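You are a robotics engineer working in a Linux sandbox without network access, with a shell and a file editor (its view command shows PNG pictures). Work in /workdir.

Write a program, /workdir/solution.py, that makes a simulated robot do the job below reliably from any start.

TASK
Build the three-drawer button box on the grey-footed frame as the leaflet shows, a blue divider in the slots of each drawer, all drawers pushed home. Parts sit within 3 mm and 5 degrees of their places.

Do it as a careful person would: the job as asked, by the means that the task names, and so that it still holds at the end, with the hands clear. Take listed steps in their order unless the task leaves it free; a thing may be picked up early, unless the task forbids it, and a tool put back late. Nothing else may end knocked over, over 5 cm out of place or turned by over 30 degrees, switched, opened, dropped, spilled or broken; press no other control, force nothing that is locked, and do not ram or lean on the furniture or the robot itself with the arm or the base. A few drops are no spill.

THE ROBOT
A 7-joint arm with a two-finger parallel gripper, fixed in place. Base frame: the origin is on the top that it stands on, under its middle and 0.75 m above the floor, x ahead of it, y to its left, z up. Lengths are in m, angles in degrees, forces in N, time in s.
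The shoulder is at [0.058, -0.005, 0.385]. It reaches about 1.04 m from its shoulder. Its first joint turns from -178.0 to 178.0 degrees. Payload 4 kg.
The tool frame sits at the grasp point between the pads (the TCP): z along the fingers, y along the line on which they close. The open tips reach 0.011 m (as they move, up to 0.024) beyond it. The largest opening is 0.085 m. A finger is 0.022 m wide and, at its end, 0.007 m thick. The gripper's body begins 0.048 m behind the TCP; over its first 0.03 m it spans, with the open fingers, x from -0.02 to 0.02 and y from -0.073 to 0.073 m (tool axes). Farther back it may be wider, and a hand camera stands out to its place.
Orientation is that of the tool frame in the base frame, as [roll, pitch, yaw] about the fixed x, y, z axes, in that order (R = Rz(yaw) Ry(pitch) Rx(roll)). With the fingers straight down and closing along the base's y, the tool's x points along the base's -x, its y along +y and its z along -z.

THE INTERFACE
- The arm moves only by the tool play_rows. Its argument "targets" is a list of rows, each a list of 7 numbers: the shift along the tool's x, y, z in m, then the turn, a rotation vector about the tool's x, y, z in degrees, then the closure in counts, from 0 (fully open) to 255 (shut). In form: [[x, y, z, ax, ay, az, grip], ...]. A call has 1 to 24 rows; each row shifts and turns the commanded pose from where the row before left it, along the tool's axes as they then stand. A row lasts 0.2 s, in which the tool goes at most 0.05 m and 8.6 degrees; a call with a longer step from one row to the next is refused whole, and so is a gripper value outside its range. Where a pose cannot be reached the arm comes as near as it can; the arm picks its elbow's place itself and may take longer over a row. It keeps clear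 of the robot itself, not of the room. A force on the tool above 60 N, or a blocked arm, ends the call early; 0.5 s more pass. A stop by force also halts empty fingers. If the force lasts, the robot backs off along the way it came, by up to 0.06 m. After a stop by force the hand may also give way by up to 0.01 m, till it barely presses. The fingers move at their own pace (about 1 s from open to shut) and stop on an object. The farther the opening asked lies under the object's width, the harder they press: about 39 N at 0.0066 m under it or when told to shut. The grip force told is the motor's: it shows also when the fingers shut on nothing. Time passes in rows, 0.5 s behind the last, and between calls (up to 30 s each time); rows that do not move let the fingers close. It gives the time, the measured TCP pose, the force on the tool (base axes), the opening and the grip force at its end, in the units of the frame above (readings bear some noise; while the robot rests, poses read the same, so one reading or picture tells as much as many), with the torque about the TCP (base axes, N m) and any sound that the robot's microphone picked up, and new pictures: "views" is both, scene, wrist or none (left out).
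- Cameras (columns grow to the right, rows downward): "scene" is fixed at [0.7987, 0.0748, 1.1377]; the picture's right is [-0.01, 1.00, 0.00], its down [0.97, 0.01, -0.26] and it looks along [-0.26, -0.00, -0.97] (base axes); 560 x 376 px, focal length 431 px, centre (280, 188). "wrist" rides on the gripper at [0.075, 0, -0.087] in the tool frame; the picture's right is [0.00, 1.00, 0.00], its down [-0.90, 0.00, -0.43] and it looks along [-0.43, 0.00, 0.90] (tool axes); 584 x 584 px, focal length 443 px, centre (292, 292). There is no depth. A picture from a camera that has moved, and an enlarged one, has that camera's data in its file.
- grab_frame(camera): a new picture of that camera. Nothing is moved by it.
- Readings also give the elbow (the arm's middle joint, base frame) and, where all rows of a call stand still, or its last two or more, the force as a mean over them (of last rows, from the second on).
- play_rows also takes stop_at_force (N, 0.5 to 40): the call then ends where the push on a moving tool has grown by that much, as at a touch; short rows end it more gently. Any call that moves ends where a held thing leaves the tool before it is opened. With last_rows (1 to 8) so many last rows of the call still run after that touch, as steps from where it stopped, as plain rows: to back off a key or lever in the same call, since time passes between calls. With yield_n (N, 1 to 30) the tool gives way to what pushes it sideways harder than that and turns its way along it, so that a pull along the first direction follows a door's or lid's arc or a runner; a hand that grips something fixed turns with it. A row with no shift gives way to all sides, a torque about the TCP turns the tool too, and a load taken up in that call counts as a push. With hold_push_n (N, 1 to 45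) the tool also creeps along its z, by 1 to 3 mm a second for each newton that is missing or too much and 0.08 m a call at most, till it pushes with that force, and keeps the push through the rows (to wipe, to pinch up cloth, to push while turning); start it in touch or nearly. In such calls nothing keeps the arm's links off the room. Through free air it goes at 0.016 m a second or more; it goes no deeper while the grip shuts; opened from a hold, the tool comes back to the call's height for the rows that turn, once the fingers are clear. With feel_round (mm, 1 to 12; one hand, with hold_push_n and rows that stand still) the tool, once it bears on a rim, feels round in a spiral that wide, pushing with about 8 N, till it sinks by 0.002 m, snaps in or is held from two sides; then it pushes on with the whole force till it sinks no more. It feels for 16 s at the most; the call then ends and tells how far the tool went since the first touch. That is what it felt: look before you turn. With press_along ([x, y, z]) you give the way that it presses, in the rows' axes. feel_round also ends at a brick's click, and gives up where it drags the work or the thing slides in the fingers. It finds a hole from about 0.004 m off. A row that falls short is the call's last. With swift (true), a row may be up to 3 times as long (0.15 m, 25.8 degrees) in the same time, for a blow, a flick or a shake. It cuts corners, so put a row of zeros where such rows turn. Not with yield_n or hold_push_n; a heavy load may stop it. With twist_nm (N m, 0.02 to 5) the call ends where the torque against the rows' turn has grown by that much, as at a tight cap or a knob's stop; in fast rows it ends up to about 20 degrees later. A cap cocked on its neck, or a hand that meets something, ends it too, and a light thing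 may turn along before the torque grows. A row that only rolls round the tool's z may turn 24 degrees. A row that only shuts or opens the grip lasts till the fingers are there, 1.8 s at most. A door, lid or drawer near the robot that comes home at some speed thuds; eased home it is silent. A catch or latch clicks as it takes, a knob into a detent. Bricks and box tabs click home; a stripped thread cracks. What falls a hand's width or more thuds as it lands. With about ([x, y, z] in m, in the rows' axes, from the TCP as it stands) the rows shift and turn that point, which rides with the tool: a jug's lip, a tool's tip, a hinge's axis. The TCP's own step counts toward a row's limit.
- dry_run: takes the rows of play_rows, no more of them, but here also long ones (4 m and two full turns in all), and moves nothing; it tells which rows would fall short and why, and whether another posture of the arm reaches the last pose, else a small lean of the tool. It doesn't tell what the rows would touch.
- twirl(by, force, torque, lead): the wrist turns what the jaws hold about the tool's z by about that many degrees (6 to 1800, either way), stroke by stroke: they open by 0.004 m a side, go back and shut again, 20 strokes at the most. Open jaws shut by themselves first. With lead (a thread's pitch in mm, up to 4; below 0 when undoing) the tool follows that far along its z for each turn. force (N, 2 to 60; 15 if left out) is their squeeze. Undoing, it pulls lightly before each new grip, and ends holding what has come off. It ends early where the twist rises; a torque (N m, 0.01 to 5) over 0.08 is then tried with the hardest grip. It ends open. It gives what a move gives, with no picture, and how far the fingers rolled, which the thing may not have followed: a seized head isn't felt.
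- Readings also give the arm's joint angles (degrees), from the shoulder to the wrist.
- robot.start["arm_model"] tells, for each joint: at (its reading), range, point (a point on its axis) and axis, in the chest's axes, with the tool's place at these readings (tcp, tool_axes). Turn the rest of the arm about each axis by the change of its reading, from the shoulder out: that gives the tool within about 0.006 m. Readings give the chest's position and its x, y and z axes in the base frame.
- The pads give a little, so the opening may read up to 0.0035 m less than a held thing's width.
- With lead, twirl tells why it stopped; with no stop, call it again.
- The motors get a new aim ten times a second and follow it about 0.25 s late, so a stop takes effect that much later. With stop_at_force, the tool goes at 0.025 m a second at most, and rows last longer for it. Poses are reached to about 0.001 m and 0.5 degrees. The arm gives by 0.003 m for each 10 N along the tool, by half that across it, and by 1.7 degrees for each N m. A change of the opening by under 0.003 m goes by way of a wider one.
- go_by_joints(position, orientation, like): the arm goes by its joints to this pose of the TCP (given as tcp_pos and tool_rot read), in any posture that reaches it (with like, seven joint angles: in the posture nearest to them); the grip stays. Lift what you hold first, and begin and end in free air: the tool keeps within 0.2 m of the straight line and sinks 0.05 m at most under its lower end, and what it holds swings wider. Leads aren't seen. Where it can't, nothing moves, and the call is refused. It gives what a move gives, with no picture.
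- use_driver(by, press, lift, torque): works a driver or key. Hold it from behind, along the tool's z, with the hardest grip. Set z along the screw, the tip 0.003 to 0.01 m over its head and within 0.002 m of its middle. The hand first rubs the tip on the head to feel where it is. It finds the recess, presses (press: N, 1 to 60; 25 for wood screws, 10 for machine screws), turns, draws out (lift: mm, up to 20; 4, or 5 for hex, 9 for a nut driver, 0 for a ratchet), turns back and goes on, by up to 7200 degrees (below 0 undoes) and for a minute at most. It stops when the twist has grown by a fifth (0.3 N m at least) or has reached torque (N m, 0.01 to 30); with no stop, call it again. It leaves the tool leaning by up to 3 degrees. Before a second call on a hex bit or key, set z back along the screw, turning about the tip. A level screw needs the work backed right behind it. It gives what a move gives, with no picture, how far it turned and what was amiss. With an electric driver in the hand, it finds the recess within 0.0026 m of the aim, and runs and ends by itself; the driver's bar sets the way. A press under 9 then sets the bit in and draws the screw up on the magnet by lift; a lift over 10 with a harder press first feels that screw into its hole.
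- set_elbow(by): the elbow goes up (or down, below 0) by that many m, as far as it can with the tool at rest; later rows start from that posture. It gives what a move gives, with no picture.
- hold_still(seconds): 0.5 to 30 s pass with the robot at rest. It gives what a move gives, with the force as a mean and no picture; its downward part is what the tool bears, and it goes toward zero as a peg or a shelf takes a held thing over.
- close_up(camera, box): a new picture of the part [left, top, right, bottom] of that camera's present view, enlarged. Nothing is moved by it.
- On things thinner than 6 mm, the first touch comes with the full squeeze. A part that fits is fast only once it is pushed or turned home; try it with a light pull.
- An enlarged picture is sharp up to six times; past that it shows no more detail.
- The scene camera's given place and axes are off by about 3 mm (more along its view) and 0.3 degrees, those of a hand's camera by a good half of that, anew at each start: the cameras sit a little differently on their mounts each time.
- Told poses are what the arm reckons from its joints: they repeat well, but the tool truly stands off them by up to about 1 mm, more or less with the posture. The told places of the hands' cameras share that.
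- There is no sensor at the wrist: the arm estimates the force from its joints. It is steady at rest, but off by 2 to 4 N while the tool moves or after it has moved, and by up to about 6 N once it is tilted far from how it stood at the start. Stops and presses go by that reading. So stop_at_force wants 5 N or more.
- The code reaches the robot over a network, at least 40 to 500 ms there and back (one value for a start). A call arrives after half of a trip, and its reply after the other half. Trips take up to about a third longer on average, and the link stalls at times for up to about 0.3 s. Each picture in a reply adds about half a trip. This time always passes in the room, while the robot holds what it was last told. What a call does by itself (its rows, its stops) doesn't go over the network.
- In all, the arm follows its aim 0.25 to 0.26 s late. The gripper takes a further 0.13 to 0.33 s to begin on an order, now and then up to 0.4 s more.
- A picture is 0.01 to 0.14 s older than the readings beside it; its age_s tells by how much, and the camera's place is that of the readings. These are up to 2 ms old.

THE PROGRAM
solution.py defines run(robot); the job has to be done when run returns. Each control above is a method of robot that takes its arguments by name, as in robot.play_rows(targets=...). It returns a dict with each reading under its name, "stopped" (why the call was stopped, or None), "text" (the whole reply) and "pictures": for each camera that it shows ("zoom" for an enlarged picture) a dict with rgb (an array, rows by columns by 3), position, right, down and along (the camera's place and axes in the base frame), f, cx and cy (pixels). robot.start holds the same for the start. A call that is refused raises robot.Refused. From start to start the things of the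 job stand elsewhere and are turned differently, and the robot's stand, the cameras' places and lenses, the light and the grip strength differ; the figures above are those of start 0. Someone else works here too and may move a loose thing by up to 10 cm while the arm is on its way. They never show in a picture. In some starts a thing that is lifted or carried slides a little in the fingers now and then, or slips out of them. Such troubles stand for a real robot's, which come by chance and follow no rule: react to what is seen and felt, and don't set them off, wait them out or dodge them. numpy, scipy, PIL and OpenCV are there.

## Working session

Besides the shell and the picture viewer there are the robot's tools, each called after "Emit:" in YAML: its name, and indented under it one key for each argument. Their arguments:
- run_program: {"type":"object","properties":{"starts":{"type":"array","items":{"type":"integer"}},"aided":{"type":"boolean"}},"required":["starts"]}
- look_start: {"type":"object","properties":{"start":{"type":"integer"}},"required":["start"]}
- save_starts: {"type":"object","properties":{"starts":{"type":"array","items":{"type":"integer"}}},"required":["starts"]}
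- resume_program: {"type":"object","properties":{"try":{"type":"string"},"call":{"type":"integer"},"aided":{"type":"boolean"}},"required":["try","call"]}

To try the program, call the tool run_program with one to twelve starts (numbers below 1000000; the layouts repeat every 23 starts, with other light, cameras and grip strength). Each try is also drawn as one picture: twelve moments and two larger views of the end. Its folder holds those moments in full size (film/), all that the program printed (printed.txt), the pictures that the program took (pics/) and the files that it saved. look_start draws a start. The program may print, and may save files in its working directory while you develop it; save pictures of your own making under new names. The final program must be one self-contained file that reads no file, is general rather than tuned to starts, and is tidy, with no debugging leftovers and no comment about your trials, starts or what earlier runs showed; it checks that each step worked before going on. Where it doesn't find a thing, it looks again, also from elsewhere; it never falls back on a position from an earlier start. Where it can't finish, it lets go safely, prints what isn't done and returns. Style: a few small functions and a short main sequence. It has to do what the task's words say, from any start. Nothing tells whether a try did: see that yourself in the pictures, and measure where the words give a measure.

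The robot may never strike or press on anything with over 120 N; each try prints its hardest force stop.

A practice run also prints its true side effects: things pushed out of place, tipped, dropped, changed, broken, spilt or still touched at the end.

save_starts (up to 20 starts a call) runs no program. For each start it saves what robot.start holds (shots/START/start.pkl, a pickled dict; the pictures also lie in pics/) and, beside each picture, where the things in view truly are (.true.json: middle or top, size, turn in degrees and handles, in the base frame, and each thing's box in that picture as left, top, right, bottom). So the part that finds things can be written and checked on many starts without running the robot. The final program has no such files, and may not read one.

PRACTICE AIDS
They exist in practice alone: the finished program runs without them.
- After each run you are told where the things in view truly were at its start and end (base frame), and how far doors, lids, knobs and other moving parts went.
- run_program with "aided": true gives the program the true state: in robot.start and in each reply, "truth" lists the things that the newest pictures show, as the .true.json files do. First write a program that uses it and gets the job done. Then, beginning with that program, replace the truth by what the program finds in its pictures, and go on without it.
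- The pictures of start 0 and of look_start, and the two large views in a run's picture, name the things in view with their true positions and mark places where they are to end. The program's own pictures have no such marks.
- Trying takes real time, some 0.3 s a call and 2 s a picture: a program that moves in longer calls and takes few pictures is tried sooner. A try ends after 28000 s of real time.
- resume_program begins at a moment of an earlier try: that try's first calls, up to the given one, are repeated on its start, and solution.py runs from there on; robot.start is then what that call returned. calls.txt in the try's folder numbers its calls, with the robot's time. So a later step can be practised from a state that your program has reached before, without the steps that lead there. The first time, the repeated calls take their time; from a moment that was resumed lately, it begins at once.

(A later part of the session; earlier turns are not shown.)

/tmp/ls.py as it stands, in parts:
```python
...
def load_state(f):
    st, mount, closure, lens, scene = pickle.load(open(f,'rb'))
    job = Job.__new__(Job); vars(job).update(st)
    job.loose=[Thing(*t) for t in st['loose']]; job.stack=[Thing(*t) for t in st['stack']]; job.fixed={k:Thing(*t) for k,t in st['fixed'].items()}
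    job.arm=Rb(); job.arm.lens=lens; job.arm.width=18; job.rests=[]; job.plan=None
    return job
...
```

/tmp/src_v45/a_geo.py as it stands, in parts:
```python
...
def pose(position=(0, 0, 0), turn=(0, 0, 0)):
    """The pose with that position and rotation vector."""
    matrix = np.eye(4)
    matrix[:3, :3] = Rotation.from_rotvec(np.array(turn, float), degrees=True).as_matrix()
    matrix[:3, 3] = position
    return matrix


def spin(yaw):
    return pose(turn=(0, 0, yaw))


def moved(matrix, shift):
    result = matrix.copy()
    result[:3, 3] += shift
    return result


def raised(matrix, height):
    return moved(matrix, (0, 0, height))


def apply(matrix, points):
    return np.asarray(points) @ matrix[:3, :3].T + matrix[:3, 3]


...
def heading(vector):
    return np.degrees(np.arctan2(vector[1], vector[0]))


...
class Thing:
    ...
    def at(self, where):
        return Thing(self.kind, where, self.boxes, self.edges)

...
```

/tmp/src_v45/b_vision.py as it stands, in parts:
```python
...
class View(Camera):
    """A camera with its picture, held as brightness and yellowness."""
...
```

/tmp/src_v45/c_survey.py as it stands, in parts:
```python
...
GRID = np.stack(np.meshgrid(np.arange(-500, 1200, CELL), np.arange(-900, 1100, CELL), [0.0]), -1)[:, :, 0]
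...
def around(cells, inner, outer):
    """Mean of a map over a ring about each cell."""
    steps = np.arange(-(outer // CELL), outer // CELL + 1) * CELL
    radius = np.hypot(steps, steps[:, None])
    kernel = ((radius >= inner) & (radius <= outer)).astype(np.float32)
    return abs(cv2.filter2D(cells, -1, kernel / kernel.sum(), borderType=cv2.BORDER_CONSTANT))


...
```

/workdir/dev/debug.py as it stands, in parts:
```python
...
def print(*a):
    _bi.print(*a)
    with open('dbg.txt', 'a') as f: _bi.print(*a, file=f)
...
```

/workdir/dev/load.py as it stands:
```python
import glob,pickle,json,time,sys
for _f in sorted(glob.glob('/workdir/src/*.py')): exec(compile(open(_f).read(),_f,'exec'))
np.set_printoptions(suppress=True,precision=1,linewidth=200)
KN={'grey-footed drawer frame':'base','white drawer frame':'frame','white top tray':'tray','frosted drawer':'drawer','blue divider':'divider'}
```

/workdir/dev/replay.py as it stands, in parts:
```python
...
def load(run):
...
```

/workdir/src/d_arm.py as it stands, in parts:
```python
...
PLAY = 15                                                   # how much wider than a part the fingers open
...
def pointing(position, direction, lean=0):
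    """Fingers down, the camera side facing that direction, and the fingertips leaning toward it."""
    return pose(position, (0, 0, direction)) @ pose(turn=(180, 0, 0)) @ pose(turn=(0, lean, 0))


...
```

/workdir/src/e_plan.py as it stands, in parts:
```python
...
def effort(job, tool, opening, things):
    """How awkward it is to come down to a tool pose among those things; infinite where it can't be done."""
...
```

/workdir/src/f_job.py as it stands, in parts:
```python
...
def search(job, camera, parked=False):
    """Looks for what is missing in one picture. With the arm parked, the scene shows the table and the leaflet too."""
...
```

```bash
cd /workdir && cut -c1-200 runs/051_start124/dbg.txt | awk '/Step 8: stopped/{f=1} f' | grep -v 'identify\|has_foot' | head -60; cat src/e_plan.py
```

```text
Step 8: stopped in row 4: the held thing left the tool; the commanded pose is now the measured one
[ 539.5 c283] recover put_back False w 0.0
[ 542.7 c285] attempt 7 divider
[ 542.7 c285] survey {'divider': 1}
[ 546.9 c289]    v62 free divider share 0.89 surplus 66 mid [248.9 772.5  -3.6] up [-0.97, -0.02, 0.25]
[ 546.9 c289]    v62 fallen divider share 0.89 surplus 66 blue 0.93 mid [248.9 772.5  -3.6] low -10.8 up [-0.97, -0.02, 0.25]
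No divider can be taken as things lie
[ 562.2 c294]    v63 sight divider share 0.61 n 127 d [-7.8  0.6  1. ] [-0.17, 0.09, 0.19] [248.2 753.1  -0.7] yaw 86.95 tilt -55.44,-0.77
[ 562.2 c294]    v63 free divider share 0.96 surplus 55 mid [248.  771.9   1.1] up [-1.0, -0.0, -0.0]
[ 562.2 c294]    v63 fallen divider share 0.96 surplus 55 blue 0.98 mid [248.1 771.9   1.1] low -0.4 up [-1.0, -0.0, -0.0]
[ 562.2 c294]    make_way error divider 10.6 [-9.6  0.7  1.3] [-0.1 14.7  0.9]
[ 562.2 c294] attempt 7 divider
No divider can be taken as things lie
[ 569.9 c297]    v64 sight divider share 0.96 n 107 d [-0.  -0.2 -0.3] [0.01, 0.01, -0.02] [248.2 752.6   1.2] yaw -34.81 tilt -57.30,-0.04
[ 569.9 c297]    v64 free divider share 0.95 surplus 54 mid [248.2 771.6   1.1] up [-1.0, -0.0, -0.0]
[ 569.9 c297]    v64 fallen divider share 0.96 surplus 55 blue 0.98 mid [248.3 771.6   1.1] low -0.4 up [-1.0, -0.0, -0.0]
[ 569.9 c297]    make_way error divider 0.3 [-0.  -0.2 -0.3] [ 0. -0. -0.]
[ 569.9 c297] drag [248.3 771.6   1.1] up [-1. -0. -0.] along 180
Step 8: the divider is out of reach
[ 569.9 c297] recover put_back False w 18.0
[ 573.4 c298] attempt 7 divider
[ 573.4 c298] survey {'divider': 1}
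[ 577.8 c302]    v66 free divider share 0.95 surplus 93 mid [248.4 771.7   2.2] up [-1.0, 0.02, -0.01]
[ 577.8 c302]    v66 fallen divider share 0.95 surplus 93 blue 0.98 mid [248.3 771.7   2.1] low 0.6 up [-1.0, 0.0, -0.0]
No divider can be taken as things lie
[ 588.1 c305]    v67 sight divider share 0.96 n 109 d [ 0.9 -0.2  0.1] [-0.04, 0.01, -0.03] [248.4 752.8   1.3] yaw -128.85 tilt -57.30,0.02
[ 588.1 c305]    v67 free divider share 0.96 surplus 56 mid [248.4 771.8   1.3] up [-1.0, -0.0, -0.0]
[ 588.1 c305]    v67 fallen divider share 0.96 surplus 56 blue 0.98 mid [248.4 771.8   1.3] low -0.3 up [-1.0, -0.0, -0.0]
[ 588.1 c305]    make_way error divider 1.0 [ 0.9 -0.2  0.1] [-0.   0.  -0.1]
[ 588.1 c305] drag [248.4 771.8   1.3] up [-1. -0. -0.] along 180
Step 8: the divider is out of reach
[ 588.1 c305] recover put_back False w 18.0
[ 591.6 c306] attempt 7 divider
[ 591.6 c306] survey {'divider': 1}
[ 596.0 c310]    v69 free divider share 0.96 surplus 94 mid [248.6 771.1   2.2] up [-1.0, -0.02, 0.0]
[ 596.0 c310]    v69 fallen divider share 0.96 surplus 94 blue 0.98 mid [248.5 771.1   2. ] low 0.5 up [-1.0, 0.0, -0.0]
No divider can be taken as things lie
[ 606.0 c313]    v70 sight divider share 0.96 n 109 d [0.8 0.1 0.9] [0.0, 0.01, -0.02] [248.3 753.    1.2] yaw -132.47 tilt -57.30,0.02
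[ 606.0 c313]    v70 free divider share 0.96 surplus 56 mid [248.3 772.    1.2] up [-1.0, -0.0, -0.0]
[ 606.0 c313]    v70 fallen divider share 0.96 surplus 56 blue 0.98 mid [248.3 772.    1.2] low -0.3 up [-1.0, -0.0, -0.0]
[ 606.0 c313]    make_way error divider 1.2 [0.8 0.1 0.9] [ 0.   0.  -0.1]
[ 606.0 c313] drag [248.3 772.    1.2] up [-1. -0. -0.] along 180
Step 8: the divider is out of reach
[ 606.0 c313] recover put_back False w 18.0
[ 609.4 c314] attempt 7 divider
[ 609.4 c314] survey {'divider': 1}
[ 613.6 c318]    v72 free divider share 0.96 surplus 92 mid [248.5 771.3   2.2] up [-1.0, -0.02, 0.0]
[ 613.6 c318]    v72 fallen divider share 0.96 surplus 91 blue 0.97 mid [248.4 771.3   2.1] low 0.5 up [-1.0, 0.0, -0.0]
No divider can be taken as things lie
[ 623.6 c321]    v73 sight divider share 0.96 n 110 d [ 0.8 -0.   0.6] [0.07, 0.01, -0.03] [248.4 753.    1.3] yaw -141.25 tilt -57.30,0.01
[ 623.6 c321]    v73 free divider share 0.96 surplus 56 mid [248.4 772.    1.3] up [-1.0, -0.0, -0.0]
[ 623.6 c321]    v73 fallen divider share 0.96 surplus 56 blue 0.98 mid [248.4 772.    1.3] low -0.2 up [-1.0, -0.0, -0.0]
[ 623.6 c321]    make_way error divider 1.1 [0.8 0.  0.6] [ 0.1  0.  -0.1]
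[ 623.6 c321] drag [248.4 772.    1.3] up [-1. -0. -0.] along 180
Step 8: the divider is out of reach
[ 623.6 c321] recover put_back False w 18.0
[ 627.2 c322] attempt 7 divider
[ 627.2 c322] survey {'divider': 1}
[ 631.4 c326]    v75 free divider share 0.95 surplus 93 mid [248.5 771.4   1.9] up [-1.0, 0.02, -0.01]
[ 631.4 c326]    v75 fallen divider share 0.95 surplus 92 blue 0.98 mid [248.4 771.5   1.8] low 0.3 up [-1.0, 0.0, -0.0]

# ---------------------------------------------------------------- planning

# A wall to pinch: the middle of its edge, its direction, shifts along it, fingertip depths, and the side to come from.
Wall = collections.namedtuple('Wall', 'middle along shifts depths side width', defaults=(0, 3))
# A way to pinch it: the tool's poses in the part's frame before and after the fingers close, and the way out.
Grasp = collections.namedtuple('Grasp', 'cost opened closed up width opening roll dip', defaults=(0, 0))
# A seat in a host, or with no host on the table. A drawer is lowered `pull` short of its seat and then slid home.
Target = collections.namedtuple('Target', 'host seat pull', defaults=(0,))
Plan = collections.namedtuple('Plan', 'cost part grasp target', defaults=(np.inf, None, None, None))

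FLAT = [pose(turn=(0, 90, 0)) @ spin(turn) for turn in (0, 180)]        # a divider on either face, top edge toward x
ELBOW_MARGINS = (85, 20)        # the room wanted for the elbow's widest swing, and the least that will do

FRAME_WALLS = [Wall((x, y, 50), 90 * (y == 0), (0, 22 if y else 15), (34, 22))
               for x, y in ((58, 0), (-58, 0), (0, 58.5))]
WALLS = {
    'frame': FRAME_WALLS,
    'base': FRAME_WALLS,
    'tray': [Wall((x, y, 26), 90 * (y == 0), (0, 20), (18,)) for x, y in ((58, 0), (-58, 0), (0, 58.5), (0, -58.5))],
    'drawer': [Wall((0, -56.5, 43), 0, (37, 34), (23, 17)), Wall((0, 56.5, 43), 0, (24,), (23,)),
               Wall((53.5, 0, 43), 90, (0, 25), (23,)), Wall((-53.5, 0, 43), 90, (0, 25), (23,))],
    'divider': [Wall((0, 0, 38), 90, (0, 20, 32), (21, 14, 9)),
                *(Wall((side / 60, 0, 19), 90, (0, 15), (5.2,), side, 38) for side in (90, -90))],
}


@functools.cache
def grasps(kind):
    """Ways to pinch a part. For more reach the hand may lean along the wall, or across it, which tips the part up
    as the fingers close. A lying divider can be taken by its two long edges, or scooped up where it overhangs."""
    found, part = [], Thing(kind, pose())
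    for wall in WALLS[kind]:
        shifts, leans = sorted({*wall.shifts, *np.negative(wall.shifts)}), (0, 15, -15, 30, -30, 45, -45)
        for shift, depth, turn, lean in itertools.product(shifts, wall.depths, (0, 180), leans):
            pinch = (pose(wall.middle, (0, 0, wall.along)) @ pose(turn=(wall.side, 0, 0))
                     @ pose((shift, 0, -depth / 2), (0, 0, turn)))
            tool = pointing((0, 0, -depth / 2), 0, lean)
            tool = moved(tool, (-14 * tool[0, 2], 0, 11 * abs(tool[2, 0]) - 24 * tool[2, 2]))
            if hand(pinch @ tool, wall.width + PLAY, wall.width / 2 + 1).grown((2, 0, 2)).gap([part]) < 0.2:
                continue
            cost = abs(lean) / 15 + abs(abs(shift) - wall.shifts[0]) / 20 + (wall.depths[0] - depth) / 4
            cost += 1.5 * (shift * np.cos(np.radians(turn)) > 20)       # the camera would look past its end
            plain = Grasp(cost, pinch @ tool, pinch @ tool, pinch[:3, 2], wall.width, wall.width + PLAY)
            found.append(plain)
            for roll in (10, -10, 20, -20, 28, -28) * (not wall.side):
                opened = pinch @ pose(turn=(roll, 0, 0)) @ tool
                tips_up = (opened @ inv(plain.closed))[2, 3] > 0 or kind == 'divider'
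                if tips_up and hand(opened, plain.opening).gap([part]) > 1.5:
                    found.append(plain._replace(cost=cost + abs(roll) * 0.6, opened=opened, roll=abs(roll)))
            for roll in (45, -45) if depth == 9 and abs(plain.closed[1, 3]) < 15 else ():
                opened = pose(turn=(0, roll, 0)) @ raised(plain.closed, -9.5)   # the divider slides out as it tips up
                found.append(plain._replace(cost=cost + 4, opened=opened, opening=35, dip=16))
    return sorted(found, key=lambda grasp: grasp.cost)


def approach(part, grasp):
    """Tool poses that lead to a grasp. To scoop, one finger goes in under the overhanging edge and lifts it."""
    tool, up = part.pose @ grasp.opened, part.pose[:3, :3] @ grasp.up
    low = raised(tool, -grasp.dip)
    return [*2 * [moved(low, 18 * up)], low, low, tool] if grasp.dip else [moved(tool, 30 * up), tool]


def effort(job, tool, opening, things):
    """How awkward it is to come down to a tool pose among those things; infinite where it can't be done."""
    cost = strain(tool) + strain(raised(tool, 60)) if tool[2, 2] < -0.49 else np.inf
    if cost == np.inf or elbow_room(tool, things) < job.elbow_margin:
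        return np.inf
    gap = min(hand(raised(tool, height), opening, 1.5).gap(things) for height in (0, 60, 130))
    return cost + 10 / gap if gap > 2 else np.inf


def failures(job, where):
    return sum(norm((where - other) / (0.3, 0.3, 0.3, 30)) < 1 for other in job.failed)


def picking_effort(job, part, grasp):
    """How awkward it is to take a part by a grasp; more so where much the same has failed before."""
    *before, tool = approach(part, grasp)
    things = job.things(part)
    if grasp.dip and (abs(part.pose[2, 0]) < 0.99 or any(hand(t, grasp.opening).gap(things) < -1 for t in before[1:3])):
        return np.inf
    return effort(job, tool, grasp.opening, things) + 3 * failures(job, tool)


def goal_of(target):
    return target.seat if target.host is None else target.host.pose @ target.seat


def entry_of(target):
    return goal_of(target) @ pose((0, -target.pull, 0))


def placing_effort(job, part, tool, width, target):
    """Effort of putting a part on a target, with the tool at that pose in the part's frame."""
    ends = [entry_of(target), goal_of(target)] if target.pull else [goal_of(target)]
    cost = max(effort(job, end @ tool, width + PLAY, job.things(part)) for end in ends)
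    way = norm(goal_of(target)[:3, 3] - part.middle) * (target.host is None)
    return cost + (30 - target.pull) / 10 * (target.pull > 0) + way / 200


def has_room(job, part, target):
    return part.at(entry_of(target)).gap(job.things(part, *job.stack * (target.host is not None))) > 2.5


def targets_for(job, kind):
    """The ways in which a part of that kind can go onto the box."""
    host = job.stack[-1] if kind == 'divider' else job.top_frame
    turns = (0, 180) if kind in ('divider', 'tray') else (0,)
    pulls = (30, 15, 4) if kind == 'drawer' else (0,)
    return [Target(host, pose(SEATS[kind], (0, 0, turn)), pull) for turn in turns for pull in pulls]


def picks(job, part):
    """The grasps by which a part can be taken as it lies, each with its cost."""
    for grasp in grasps(part.kind):
        cost = grasp.cost + picking_effort(job, part, grasp)
        if cost < np.inf:
            yield Plan(cost, part, grasp)


def best_transfer(job, part, starts, targets):
    """The cheapest plan that goes on from one of a part's picks, given by rising grasp cost, to one of the targets."""
    best, targets = Plan(), [target for target in targets if has_room(job, part, target)]
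    for cost, _, grasp, _ in starts if targets else ():
        if grasp.cost > best.cost:
            break
        for target in targets if cost < best.cost else ():
            plan = Plan(cost + placing_effort(job, part, grasp.closed, grasp.width, target), part, grasp, target)
            best = cheapest([best, plan])
    return best


def cheapest(plans):
    return min([Plan(), *plans], key=lambda plan: plan.cost)


@contextlib.contextmanager
def supposing(part, where):
    here, part.pose = part.pose, where
    yield
    part.pose = here


def to_box(job, part):
    """A plan that takes a part straight to the box. A divider that tips far in the taking is held too vaguely."""
    starts = (p for p in picks(job, part) if part.kind != 'divider' or p.grasp.dip + p.grasp.roll < 15)
    return best_transfer(job, part, starts, targets_for(job, part.kind))


def direct_plan(job, kind):
    return cheapest(to_box(job, part) for part in job.loose if part.kind == kind)


def fallen_dividers(job, kind):
    return [t for t in job.loose if t.kind == kind == 'divider' and not t.upright]


def overhang_plan(job, kind):
    """A plan that lays a fallen divider on the rack with its top edge overhanging, where it can be scooped up."""
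    seats = [job.fixed['rack'].pose @ spin(yaw) @ pose((side - 25, 0, 24)) @ flat
             for yaw, side in zip((0, 90, 180, 270), (58, 40, 58, 40)) for flat in FLAT]
    plans = []
    for part, seat in itertools.product(fallen_dividers(job, kind), seats):
        plan = best_transfer(job, part, picks(job, part), [Target(None, seat)])
        with supposing(part, raised(seat, -4.5)):
            plans.append(plan._replace(cost=plan.cost + cheapest(p for p in picks(job, part) if p.grasp.dip).cost))
    return cheapest(plans)


def free_spots(job, part):
    """A few spots of bare table, apart from each other, with room for the part; the handiest first."""
    cells = GRID[::2, ::2][around(job.wood, 0, 88)[::2, ::2] > 0.95]
    awkward = abs(norm((cells - SHOULDER)[:, :2], axis=1) - 480)
    awkward += sum(norm(cells - thing.middle, axis=1) for thing in (job.stack[0], part)) / 3
    things, spots = job.things(part, job.fixed['table']), []
    room = 40 if part.kind == 'divider' else 12
    for spot in cells[np.argsort(awkward)]:
        if len(spots) < 5 and all(norm(spot - other) > 70 for other in spots):
            if all(part.at(spin(yaw)).resting(spot).gap(things) > room for yaw in (0, 45, 90, 135)):
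                spots.append(spot)
    return spots


def rests_for(job, part):
    """Targets that stand a part on bare table."""
    return [Target(None, part.at(spin(yaw)).resting(spot).pose)
            for spot in free_spots(job, part) for yaw in range(0, 360, 45)]


def turning_plan(job, kind):
    """A plan that lays a fallen divider on bare table, turned so that it can go onto the rack from there."""
    for part in fallen_dividers(job, kind):
        starts = list(picks(job, part))
        for spot, yaw, flat in itertools.product(free_spots(job, part) * bool(starts), range(0, 360, 45), FLAT):
            plan = best_transfer(job, part, starts, [Target(None, part.at(spin(yaw) @ flat).resting(spot).pose)])
            if plan.part:
                with supposing(part, plan.target.seat):
                    if overhang_plan(job, kind).part:
                        return plan
    return Plan()


def detour_plan(job, kind):
    """A plan that sets down the part itself, a neighbour or the bare base elsewhere, so that the step can be done."""
    def cost_with(part, where):
        with supposing(part, where):
            return direct_plan(job, kind).cost

    movable = sorted((t for t in job.loose if t.kind != 'divider'), key=lambda t: norm(t.middle - job.stack[0].middle))
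    in_the_way = [t for t in movable if cost_with(t, raised(t.pose, 2000)) < np.inf]
    for part in in_the_way + [t for t in job.loose if t.kind == kind] + job.stack * (job.done == 0):
        starts, plans = list(picks(job, part)), []
        for target in rests_for(job, part) * bool(starts):
            plan = best_transfer(job, part, starts, [target])
            if plan.part is not None and sum(p.cost < np.inf for p in plans) < 6:
                plans.append(plan._replace(cost=plan.cost + cost_with(part, target.seat)))
        if cheapest(plans).part is not None:
            return cheapest(plans)
    return Plan()


def holder_of(job, part):
    """What a loose part lies in or on: the box or, if it is a divider, any open part."""
    others = job.open_parts if part.kind == 'divider' else job.stack
    under = [t for t in others if abs(apply(inv(t.pose), part.middle)[:2]).max() < 60]
    return max(under, key=lambda t: t.pose[2, 3], default=None)


def strays(job):
    """The loose parts that lie in or on another, dividers first."""
    return sorted((part for part in job.loose if holder_of(job, part)), key=lambda t: t.kind != 'divider')


def clearing_plan(job, kind):
    """A plan that takes a stray part to its seat if that is the step, or else to the table."""
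    part = strays(job)[0]
    plan = to_box(job, part) if part.kind == kind else Plan()
    return plan if plan.part else best_transfer(job, part, picks(job, part), rests_for(job, part))


def choose_plan(job, kind):
    """The most direct plan there is for a step. Stray parts come first; the elbow goes near a wall only if it must."""
    planners = [clearing_plan] if strays(job) else [direct_plan, detour_plan, overhang_plan, turning_plan]
    for job.elbow_margin, planner in itertools.product(ELBOW_MARGINS, planners):
        if (plan := planner(job, kind)).part:
            break
    return plan


def tipping_plan(job, part):
    """A plan that takes a part and puts it back, with the fingers leaning backward so that it can be tipped far."""
    starts = (p._replace(cost=p.cost + 20 * (1 + p.grasp.closed[2, 0])) for p in picks(job, part))
    targets = targets_for(job, part.kind) if holder_of(job, part) else [Target(None, part.pose)]
    return best_transfer(job, part, starts, targets)


def tipping_path(job):
    """Tool poses that turn the held part over, low above the barest table within reach."""
    bare, things = around(job.wood, 0, 100), job.things(job.fixed['table'])

    def merit(path):
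        below = job.held.at(path[-1] @ job.grip).middle * (1, 1, 0)
        room = min(60, Thing('divider', pose(below)).gap(things)) + min(20, job.gap_at(path[-1], things))
        return bare.flat[norm(GRID - below, axis=2).argmin()] + room / 150

    paths = ([outward(bearing, 700, 170, 17.5 * k) for k in range(7)] for bearing in range(-90, 120, 3))
    return clear_height(job, max(paths, key=merit))


def course_of(shift):
    return pose(30 * shift / norm(shift))


def drag_for(job, part):
    """Where shut fingertips press on a lying divider, and a shift to where its edges can be pinched.
    Down a slant the fingertips would only slide off."""
    things, bare = job.things(part), GRID[around(job.wood, 0, 56) > 0.9]
    downhill = part.pose[:3, 0] * np.sign(part.pose[2, 0])

    def shift_cost(shift):
        end = (part.middle + shift) * (1, 1, 0)
        gap = min(part.at(moved(raised(part.pose, 4), shift * k / 6)).gap(things) for k in range(1, 7))
        pinches = [pointing(end + (0, 0, 18), heading(part.pose[:3, 1]) + turn) for turn in (0, 180)]
        free = gap > 0 and norm(bare - end, axis=1).min() < CELL
        cost = norm(shift) / 40 + 60 * max(0, downhill @ shift) / norm(shift) + 4 * failures(job, course_of(shift))
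        return cost + min(effort(job, tool, 38 + PLAY, things) for tool in pinches) if free else np.inf

    def press_cost(tool):
        return max(effort(job, moved(raised(tool, 4), shift * k / 2), 3, things) for k in range(3))

    shifts = [apply(spin(yaw), (way, 0, 0)) for yaw in range(0, 360, 15) for way in (40, 80, 130, 200)]
    presses = [pointing(apply(part.pose, (0, y, 19)), yaw, lean) @ pose((11 * np.sign(lean), 0, -25.5))
               for y in (0, 35, -35) for lean in (0, 20, -20, 40, -40) for yaw in range(0, 360, 45)]
    for shift in sorted(shifts, key=shift_cost)[:12]:
        press = min(presses, key=press_cost)
        if shift_cost(shift) + press_cost(press) < np.inf:
            return press, shift
    raise Trouble('the divider is out of reach')


def clear_height(job, path, doubt=0):
    """The path, lifted where the hand or its load would otherwise pass close to something.
    What can be moved counts as larger by the doubt; the room's walls have their margin built in."""
    things = [t.grown(-20 * (t.kind == 'corner') if t in job.fixed.values() else doubt) for t in job.things(job.held)]
    margin, lowest = 12 if job.held is None else 20, min(p[2, 3] for p in path)
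    for floor in [lowest, *range(int(lowest) + 12, 520, 12)]:
        lifted = [within_reach(raised(p, max(0, floor - p[2, 3]))) for p in path]
        if all(job.gap_at(p, things) > margin for p in lifted):
            return lifted
    raise Trouble('no free way')


def viewpoint(job, thing, tool):
    """A pose a little above the tool pose, and turned like it, that gives a good view of the thing."""
    def cost(where):
        camera = Camera(job.arm.lens, where @ MOUNT, job.carried_at(where))
        _, normals, motion = camera.sight(thing, pose(thing.middle), job.things(thing, job.held), 2)
        rate = np.einsum('ni,nij->nj', normals, motion)
        spread = np.sqrt(np.trace(inv(rate.T @ rate + np.diag(RESTING ** -2))))
        cut_off = np.mean(abs(camera.project(thing.grown(8).corners) - camera.centre).max(1) > camera.centre.min())
        return 3 * spread + 60 / (len(rate) + 1) + 3 * cut_off + norm(where[:3, 3] - tool[:3, 3]) / 150

    level = spin(facing_of(tool))
    spots = [within_reach(moved(tool, apply(level, shift))) for shift in
             itertools.product((-90, -45, 0, 45), (-100, -50, 0, 50, 100), (35, 65, 100, 150))]
    things = job.things(job.held)
    free = [s for s in spots if posture(s)[5] < 108 and elbow_room(s, things) > job.elbow_margin
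            and min(job.gap_at(s, things), job.gap_at(s, [thing.grown((60, 60, 0))])) > 15]
    return min(free, key=cost, default=within_reach(raised(tool, 200)))
```

View /workdir/runs/051_start124/film.png

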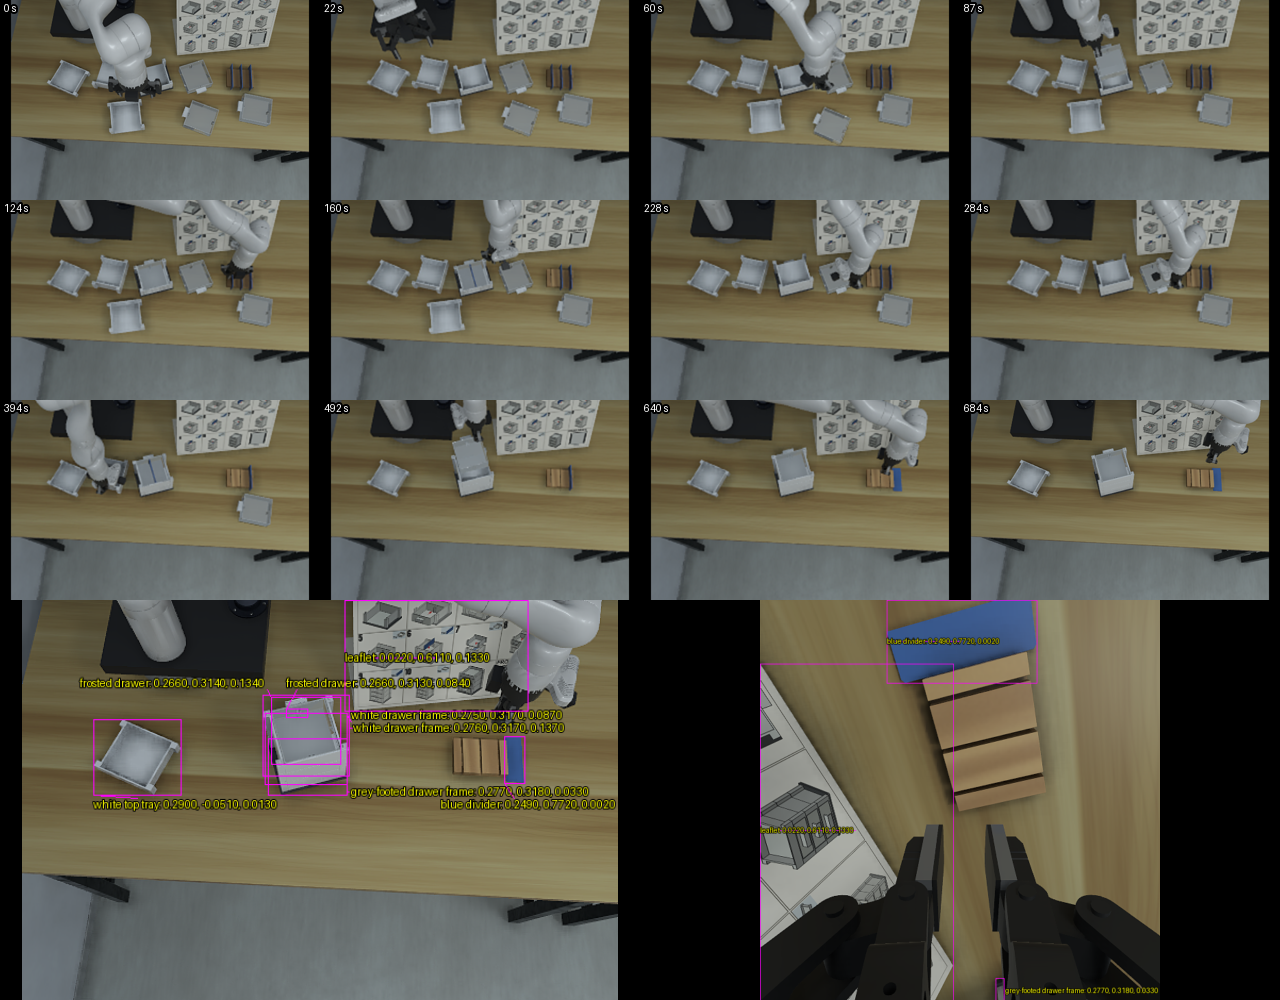

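```bash
cd /workdir && cat /tmp/ls.py; ls runs/051_start124/*.pkl; cat src/d_arm.py | sed -n 1,200p
```

```text
exec(open('/workdir/dev/load.py').read())
class Rb: pass
def load_state(f):
    st, mount, closure, lens, scene = pickle.load(open(f,'rb'))
    job = Job.__new__(Job); vars(job).update(st)
    job.loose=[Thing(*t) for t in st['loose']]; job.stack=[Thing(*t) for t in st['stack']]; job.fixed={k:Thing(*t) for k,t in st['fixed'].items()}
    job.arm=Rb(); job.arm.lens=lens; job.arm.width=18; job.rests=[]; job.plan=None
    return job
def flat(job, mid, along):
    d = Thing('divider', spin(along-90)@pose(turn=(0,90,0))).resting((*mid,0)); job.loose.append(d); return d
runs/051_start124/log.pkl
runs/051_start124/state113.pkl
runs/051_start124/state144.pkl
runs/051_start124/state173.pkl
runs/051_start124/state199.pkl
runs/051_start124/state219.pkl
runs/051_start124/state244.pkl
runs/051_start124/state270.pkl
runs/051_start124/state28.pkl
runs/051_start124/state285.pkl
runs/051_start124/state294.pkl
runs/051_start124/state298.pkl
runs/051_start124/state306.pkl
runs/051_start124/state314.pkl
runs/051_start124/state322.pkl
runs/051_start124/state330.pkl
runs/051_start124/state338.pkl
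runs/051_start124/state57.pkl
runs/051_start124/state84.pkl

# ---------------------------------------------------------------- the arm

SHOULDER = np.array([58, -5, 385.0])
UPPER_ARM, FOREARM, WRIST = 420.8, 314.4, 309.5
MOUNT = pose((75, 0, -87), (0, -25.49, 0)) @ spin(90)       # the wrist camera in the tool frame
PLAY = 15                                                   # how much wider than a part the fingers open
STILL = np.zeros(6)


def pointing(position, direction, lean=0):
    """Fingers down, the camera side facing that direction, and the fingertips leaning toward it."""
    return pose(position, (0, 0, direction)) @ pose(turn=(180, 0, 0)) @ pose(turn=(0, lean, 0))


def outward(bearing, radius, height, lean):
    """A tool pose in an upright plane through the shoulder."""
    return pointing(apply(spin(bearing), (radius, 0, height)) + SHOULDER * (1, 1, 0), bearing, lean)


def hand(tool, width=18, inner=None):
    """The gripper, its camera and the wrist at that tool pose and opening."""
    half = width / 2
    inner = half if inner is None else inner
    return Thing('hand', tool, block((-11, 11), (inner, half + 15), (-16, min(24, 27.6 - width / 5)), 'y')
                 + block((-20, 20), (inner, half + 34), (-38, -16), 'y')
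                 + block((-20, 20), (inner, max(64, half + 34)), (-56, -38), 'y')
                 + block((-20, 20), (-64, 64), (-95, -56)) + block((-56, 40), (-45, 45), (-360, -90))
                 + block((40, 102), (-45, 45), (-170, -90)) + block((40, 102), (-22, 22), (-170, -78)))


def wrist_of(tool):
    """From the shoulder to the middle of the wrist."""
    return apply(tool, (0, 0, -WRIST)) - SHOULDER


def facing_of(tool):
    return heading(tool[:3, 1]) + 90


def posture(tool):
    """Roughly the joint angles that reach a tool pose with the elbow up."""
    wrist = wrist_of(tool)
    span, bearing = np.clip(norm(wrist), 200, 730), heading(wrist)
    elbow = np.arccos((span ** 2 - UPPER_ARM ** 2 - FOREARM ** 2) / (2 * UPPER_ARM * FOREARM))
    shoulder = np.arccos(wrist[2] / norm(wrist)) - np.arcsin(FOREARM * np.sin(elbow) / span)
    fingers = (spin(-bearing) @ tool)[:3, 2]
    bend = wrap(np.degrees(np.arctan2(fingers[0], fingers[2]) - shoulder - elbow))
    return np.array([bearing, np.degrees(shoulder), 0, np.degrees(elbow), 0, bend, wrap(facing_of(tool) - bearing)])


def strain(tool):
    """How near a tool pose is to the arm's limits; infinite where it is beyond them."""
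    span, joints, lean = norm(wrist_of(tool)), posture(tool), np.degrees(np.arccos(min(1, -tool[2, 2])))
    sideways = abs(spin(-joints[0]) @ tool)[1, 2]       # a hand that leans out of the arm's plane swings the elbow out
    room = np.array([(span - 262) / 60, (724 - span) / 50, (105 - abs(joints[5])) / 20,
                     (158 - lean / 2 - abs(joints[6])) / 35, (1 - sideways) / 0.55])
    return np.inf if room.min() < 0 else 2 * (np.clip(1 - room, 0, 1) ** 2).sum()


def elbow_room(tool, things):
    """How far the elbow stays from the room's walls. It swings out behind a hand that leans sideways,
    the more so where the wrist is nearly straight."""
    bearing, shoulder, *_, bend, _ = posture(tool)
    swing = -FOREARM * (spin(-bearing) @ tool)[1, 2] * np.interp(bend, (20, 50), (2, 0.5))
    sweep = Thing('elbow', pose(SHOULDER, (0, 0, bearing)) @ pose(turn=(0, shoulder, 0)),
                  block((0, 0), (0, np.clip(swing, -250, 250)), (UPPER_ARM, UPPER_ARM)))
    return sweep.gap(t for t in things if t.kind == 'corner')


def within_reach(tool):
    """The tool pose, moved toward or away from the shoulder as far as the arm needs."""
    wrist = wrist_of(tool)
    radius = np.sqrt(max(np.clip(norm(wrist), 262, 724) ** 2 - wrist[2] ** 2, 0))
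    return moved(tool, (*(wrist[:2] * (radius / norm(wrist[:2]) - 1)), 0))


def route(start, end):
    """Tool poses along a straight line, turning the way round that the last joint allows."""
    first, last = posture(start), posture(end)
    turn = last[6] - first[6] + wrap(last[0] - first[0])
    tilt = offset(spin(turn) @ start, end)[3:]
    shift = end[:3, 3] - start[:3, 3]
    count = int(max(norm(shift) / 36, np.hypot(turn, norm(tilt)) / 7.5)) + 1
    return [pose(start[:3, 3] + s * shift, (0, 0, s * turn)) @ moved(start, -start[:3, 3]) @ pose(turn=s * tilt)
            for s in np.arange(count + 1) / count]


class Arm:
    """The robot's controls, with its newest readings."""

    def __init__(self, robot):
        self.robot, self.closure, self.lens = robot, 0, robot.start['pictures']['wrist']
        self.note(robot.start)
        self.levels = {camera: View(picture, pose()).levels for camera, picture in robot.start['pictures'].items()}
        pads = locate(View(self.lens, MOUNT), Thing('pads', pose()), (7, 7, 9, 0, 0, 0), slack=np.repeat([5, 1e-3], 3))
        self.mount = inv(pads.pose) @ MOUNT     # where the camera truly sits, by how it sees the open fingers

    def note(self, reply):
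        self.tool = pose(1000 * np.array(reply['tcp_pos']))
        self.tool[:3, :3] = Rotation.from_euler('xyz', reply['tool_rot'], degrees=True).as_matrix()
        self.width, self.joints = 1000 * reply['gripper_width'], np.array(reply['joint angles'])
        self.elbow = 1000 * np.array(reply['elbow'])
        return reply

    @property
    def twisted(self):
        """Whether the elbow has swung far out or the wrist has flipped over, which soon brings joints to their ends."""
        return abs(self.joints[2]) > 62 or abs(self.joints[4]) > 100 or abs(self.joints[6]) > 172

    def play(self, rows, **options):
        """Runs rows of shift and turn; gives the last reply, whose 'stopped' tells of an early end."""
        for first in range(0, len(rows), 24):
            targets = [[*map(float, row / [1000, 1000, 1000, 1, 1, 1]), self.closure] for row in rows[first:first + 24]]
            reply = self.note(self.robot.play_rows(targets=targets, **options))
            if reply['stopped']:
                break
        return reply

    def rows(self, poses, step):
        """Rows through the poses; a pose given twice makes a pause."""
        rows = []
        for start, end in zip([self.tool, *poses], poses):
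            way = offset(start, end)
            count = int(max(norm(way[:3]) / step, norm(way[3:]) / min(8, step))) + 1
            stops = [start @ pose(way[:3] * k / count, way[3:] * k / count) for k in range(count + 1)]
            rows += [offset(a, b) for a, b in zip(stops, stops[1:])]
        return rows

    def follow(self, *poses, step=45):
        stopped = self.play(self.rows(poses, step) + [STILL])['stopped']
        if stopped or norm(offset(self.tool, poses[-1])[:3]) > 25:
            raise Trouble(stopped or 'the arm did not get there')

    def glide(self, path, things=()):
        """Follows a long path in stages, short ones near a wall. The elbow swings out to the side as the hand turns,
        and is raised again."""
        stage = [path[0]]
        for count, where in enumerate(path, 1):
            stage.append(where)
            room = elbow_room(where, things)
            if abs(posture(where)[6] - posture(stage[0])[6]) > min(40, (room - 140) / 1.5) or count == len(path):
                self.follow(*stage)
                stage = [where]
                if abs(apply(spin(-heading(wrist_of(self.tool))), self.elbow - SHOULDER)[1]) > min(75, room / 2):
                    self.note(self.robot.set_elbow(by=0.3))

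    def settle(self, goal):
        """Takes out what is left of the way to a near goal."""
        for _ in range(3):
            if abs(offset(self.tool, goal) / [2, 2, 3, 1, 1, 1]).max() > 0.12:
                self.follow(goal, goal)

    def ease(self, *poses, step=2.5, force=8):
        """Moves gently through the poses and stops at a touch; gives how far short it ended."""
        width = self.width
        self.play(self.rows(poses, step) + [STILL], stop_at_force=force)
        if self.width < 1 < width:
            raise Trouble('the part has slipped out')
        return norm(offset(self.tool, poses[-1])[:3])

    def wipe(self, shift):
        """Bears down on what lies just under the fingertips, and keeps that push along the shift."""
        rows = self.rows(6 * [self.tool] + 3 * [moved(self.tool, shift)], 12)
        self.play(rows, hold_push_n=12, press_along=(-self.tool[2, :3]).tolist())

    def grip(self, width):
        closure = int(np.clip(255 - 3 * width, 0, 255))
        if closure != self.closure:
            self.closure = closure
            self.play([STILL])

    def release(self):
        if self.closure == 255:
            self.grip(max(self.width, 3) + PLAY)

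    def swing(self, goal):
        """Goes by the joints, in free air, and ends with the elbow up and the wrist unwound."""
        try:
            reply = self.note(self.robot.go_by_joints(
                position=(goal[:3, 3] / 1000).tolist(), like=posture(goal).tolist(),
                orientation=Rotation.from_matrix(goal[:3, :3]).as_euler('xyz', degrees=True).tolist()))
        except self.robot.Refused:
            return self.glide([within_reach(where) for where in route(self.tool, goal)])
        if reply['stopped']:
            raise Trouble(reply['stopped'])

    def view(self, camera, box=None):
        """A new picture, or an enlarged part of one."""
        if box is None:
            picture = self.play([STILL], views=camera)['pictures'][camera]
        else:
            picture = self.robot.close_up(camera=camera, box=box)['pictures']['zoom']
        where = self.tool @ self.mount
        if camera == 'scene':
            where = pose(1000 * np.asarray(picture['position']))
            axes = np.array([picture['right'], picture['down'], picture['along']])
            where[:3, :3] = Rotation.from_matrix(axes.T).as_matrix()
        return View(picture, where, [hand(self.tool, self.width)], self.levels[camera])
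```

```bash
cd /workdir && cat > /tmp/t124.py <<'E'
exec(open('/tmp/ls.py').read())
job = load_state('/workdir/runs/051_start124/state294.pkl')
part = [t for t in job.loose if t.kind=='divider'][0]
things = job.things(part); bare = GRID[around(job.wood, 0, 56) > 0.9]
print(part.middle, part.pose, 'rack', job.fixed['rack'].pose[:3,3], heading(job.fixed['rack'].pose[:3,0]), 'gap', part.gap([job.fixed['rack']]), job.elbow_margin)
for yaw in range(0,360,15):
  row=[]
  for way in (40,80,130,200):
    shift = apply(spin(yaw),(way,0,0)); end=(part.middle+shift)*(1,1,0)
    gap = min(part.at(moved(raised(part.pose, 4), shift * k / 6)).gap(things) for k in range(1, 7))
    pinches = [pointing(end + (0, 0, 18), heading(part.pose[:3, 1]) + turn) for turn in (0, 180)]
    row.append(f"gap {gap:5.1f} bare {norm(bare - end, axis=1).min():3.0f} eff {min(effort(job, tool, 38 + PLAY, things) for tool in pinches):5.1f}")
  print(yaw, ' | '.join(row))
E
python3 /tmp/t124.py
```

```text
[248.1 771.9   1.1] [[  0.   -1.    0.  248.1]
 [ -0.    0.    1.  752.9]
 [ -1.   -0.   -0.    1.1]
 [  0.    0.    0.    1. ]] rack [251.9 694.6  -1.3] 90.07295607352539 gap 0.22073131856493688 20
0 gap   0.2 bare   9 eff   inf | gap   0.2 bare   4 eff   inf | gap   0.2 bare   2 eff   inf | gap   0.2 bare   4 eff   inf
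15 gap   1.9 bare   6 eff   inf | gap   3.7 bare   4 eff   inf | gap   5.8 bare   2 eff   inf | gap   8.9 bare   5 eff   inf
30 gap   3.6 bare   4 eff   inf | gap   6.9 bare   1 eff   inf | gap   9.6 bare   3 eff   inf | gap   9.6 bare   4 eff   inf
45 gap   4.9 bare   4 eff   inf | gap   9.6 bare   3 eff   inf | gap   9.6 bare   4 eff   inf | gap   9.6 bare   3 eff   inf
60 gap   6.0 bare   3 eff   inf | gap   9.6 bare   5 eff   inf | gap   9.6 bare   3 eff   inf | gap   9.6 bare   3 eff   inf
75 gap   6.7 bare   2 eff   inf | gap   9.6 bare   3 eff   inf | gap   9.6 bare   3 eff   inf | gap   9.6 bare   9 eff   inf
90 gap   6.9 bare   4 eff   inf | gap   9.6 bare   4 eff   inf | gap   9.6 bare   4 eff   inf | gap   9.6 bare   9 eff   inf
105 gap   6.7 bare   2 eff   inf | gap   9.6 bare   3 eff   inf | gap   9.6 bare   3 eff   inf | gap   9.6 bare   1 eff   inf
120 gap   6.0 bare   3 eff   inf | gap   9.6 bare   5 eff   inf | gap   9.6 bare   3 eff   inf | gap   9.6 bare   3 eff   inf
135 gap   4.9 bare   4 eff   inf | gap   9.6 bare   4 eff   inf | gap   4.0 bare   4 eff   inf | gap   3.9 bare   3 eff   inf
150 gap   3.5 bare   4 eff   inf | gap   6.9 bare   1 eff   inf | gap -13.4 bare   4 eff   inf | gap -13.4 bare  10 eff   inf
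165 gap   1.9 bare   8 eff   inf | gap   3.7 bare   4 eff   inf | gap -13.6 bare  10 eff   inf | gap -13.6 bare  58 eff   inf
180 gap   0.2 bare  15 eff   inf | gap   0.2 bare   4 eff   inf | gap -13.9 bare  22 eff   inf | gap -13.9 bare  87 eff   inf
195 gap  -2.1 bare  23 eff   inf | gap  -2.1 bare   5 eff   inf | gap -14.1 bare  25 eff   inf | gap -14.3 bare  92 eff   inf
210 gap  -2.1 bare  32 eff   inf | gap  -2.1 bare  22 eff   inf | gap -14.4 bare  22 eff   inf | gap -14.7 bare  90 eff   inf
225 gap  -2.1 bare  43 eff   inf | gap  -2.1 bare  36 eff   inf | gap -14.6 bare  21 eff   2.0 | gap -15.0 bare  57 eff   inf
240 gap  -2.1 bare  53 eff   inf | gap  -2.1 bare  54 eff   inf | gap  -2.1 bare   8 eff   1.4 | gap -15.2 bare  16 eff   inf
255 gap  -2.1 bare  63 eff   inf | gap  -2.1 bare  64 eff   inf | gap  -2.1 bare  21 eff   inf | gap  -2.1 bare   1 eff   1.4
270 gap  -2.1 bare  64 eff   inf | gap  -2.1 bare  71 eff   inf | gap  -2.1 bare  22 eff   inf | gap  -2.1 bare   4 eff   1.4
285 gap  -2.1 bare  57 eff   inf | gap  -2.1 bare  58 eff   inf | gap  -2.1 bare  15 eff   inf | gap  -2.1 bare   1 eff   1.4
300 gap  -2.1 bare  47 eff   inf | gap  -2.1 bare  38 eff   inf | gap  -2.1 bare   3 eff   3.8 | gap  -2.1 bare   3 eff   1.4
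315 gap  -2.1 bare  37 eff   inf | gap  -2.1 bare  19 eff   inf | gap  -2.1 bare   4 eff   inf | gap  -2.1 bare   3 eff   4.5
330 gap  -2.1 bare  27 eff   inf | gap  -2.1 bare  10 eff   inf | gap  -2.1 bare   4 eff   inf | gap  -2.1 bare   4 eff   inf
345 gap  -2.1 bare  17 eff   inf | gap  -2.1 bare   3 eff   inf | gap  -2.1 bare   2 eff   inf | gap  -2.1 bare   5 eff   inf
```

```bash
cd /workdir && cat > /tmp/foot.py <<'E'
exec(open('/workdir/dev/load.py').read())
import re,os
out=[]
for d in sorted(glob.glob('/workdir/runs/0[3-5]*_start*')):
    if not (os.path.exists(d+'/log.pkl') and os.path.exists(d+'/dbg.txt')): continue
    L=open(d+'/dbg.txt').read().split('\n')
    items=[]
    for a,b in zip(L,L[1:]):
        m=re.search(r'v(\d+) identify (\S+) share (\S+) surplus (\S+) .*\[(.*)\] yaw (\S+)',a)
        if m and 'has_foot' in b and float(m[3])>0.65 and float(m[4])>45: items.append((int(m[1]),m[2],np.array(m[5].split(),float),float(m[6]),b.split()[-1]))
    if not items: continue
    try: start,log=pickle.load(open(d+'/log.pkl','rb'))
    except Exception as e: continue
    pics=[(n,kw,r) for n,kw,r in log if isinstance(r,dict) and r.get('pictures')]
    lev={c:View(p,pose()).levels for c,p in start['pictures'].items()}
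    for v,kind,p,yaw,hf in items:
        if v>len(pics): continue
        n,kw,r=pics[v-1]
        if n!='close_up': continue
        pic=r['pictures']['zoom']; cam=kw['camera']
        where=pose(1000*np.asarray(pic['position'])); where[:3,:3]=np.array([pic['right'],pic['down'],pic['along']]).T
        out.append((os.path.basename(d),v,cam,kind,p,yaw,hf,pic,where,lev[cam]))
pickle.dump(out,open('/tmp/foot.pkl','wb')); print(len(out))
E
time python3 /tmp/foot.py; ls runs/051_start121 | grep -v '^v\|state'
```

```text
214
calls.txt
dbg.txt
film
film.png
log.pkl
pics
printed.txt
solution.py
real	0m5.345s
user	0m1.751s
sys	0m2.408s
```

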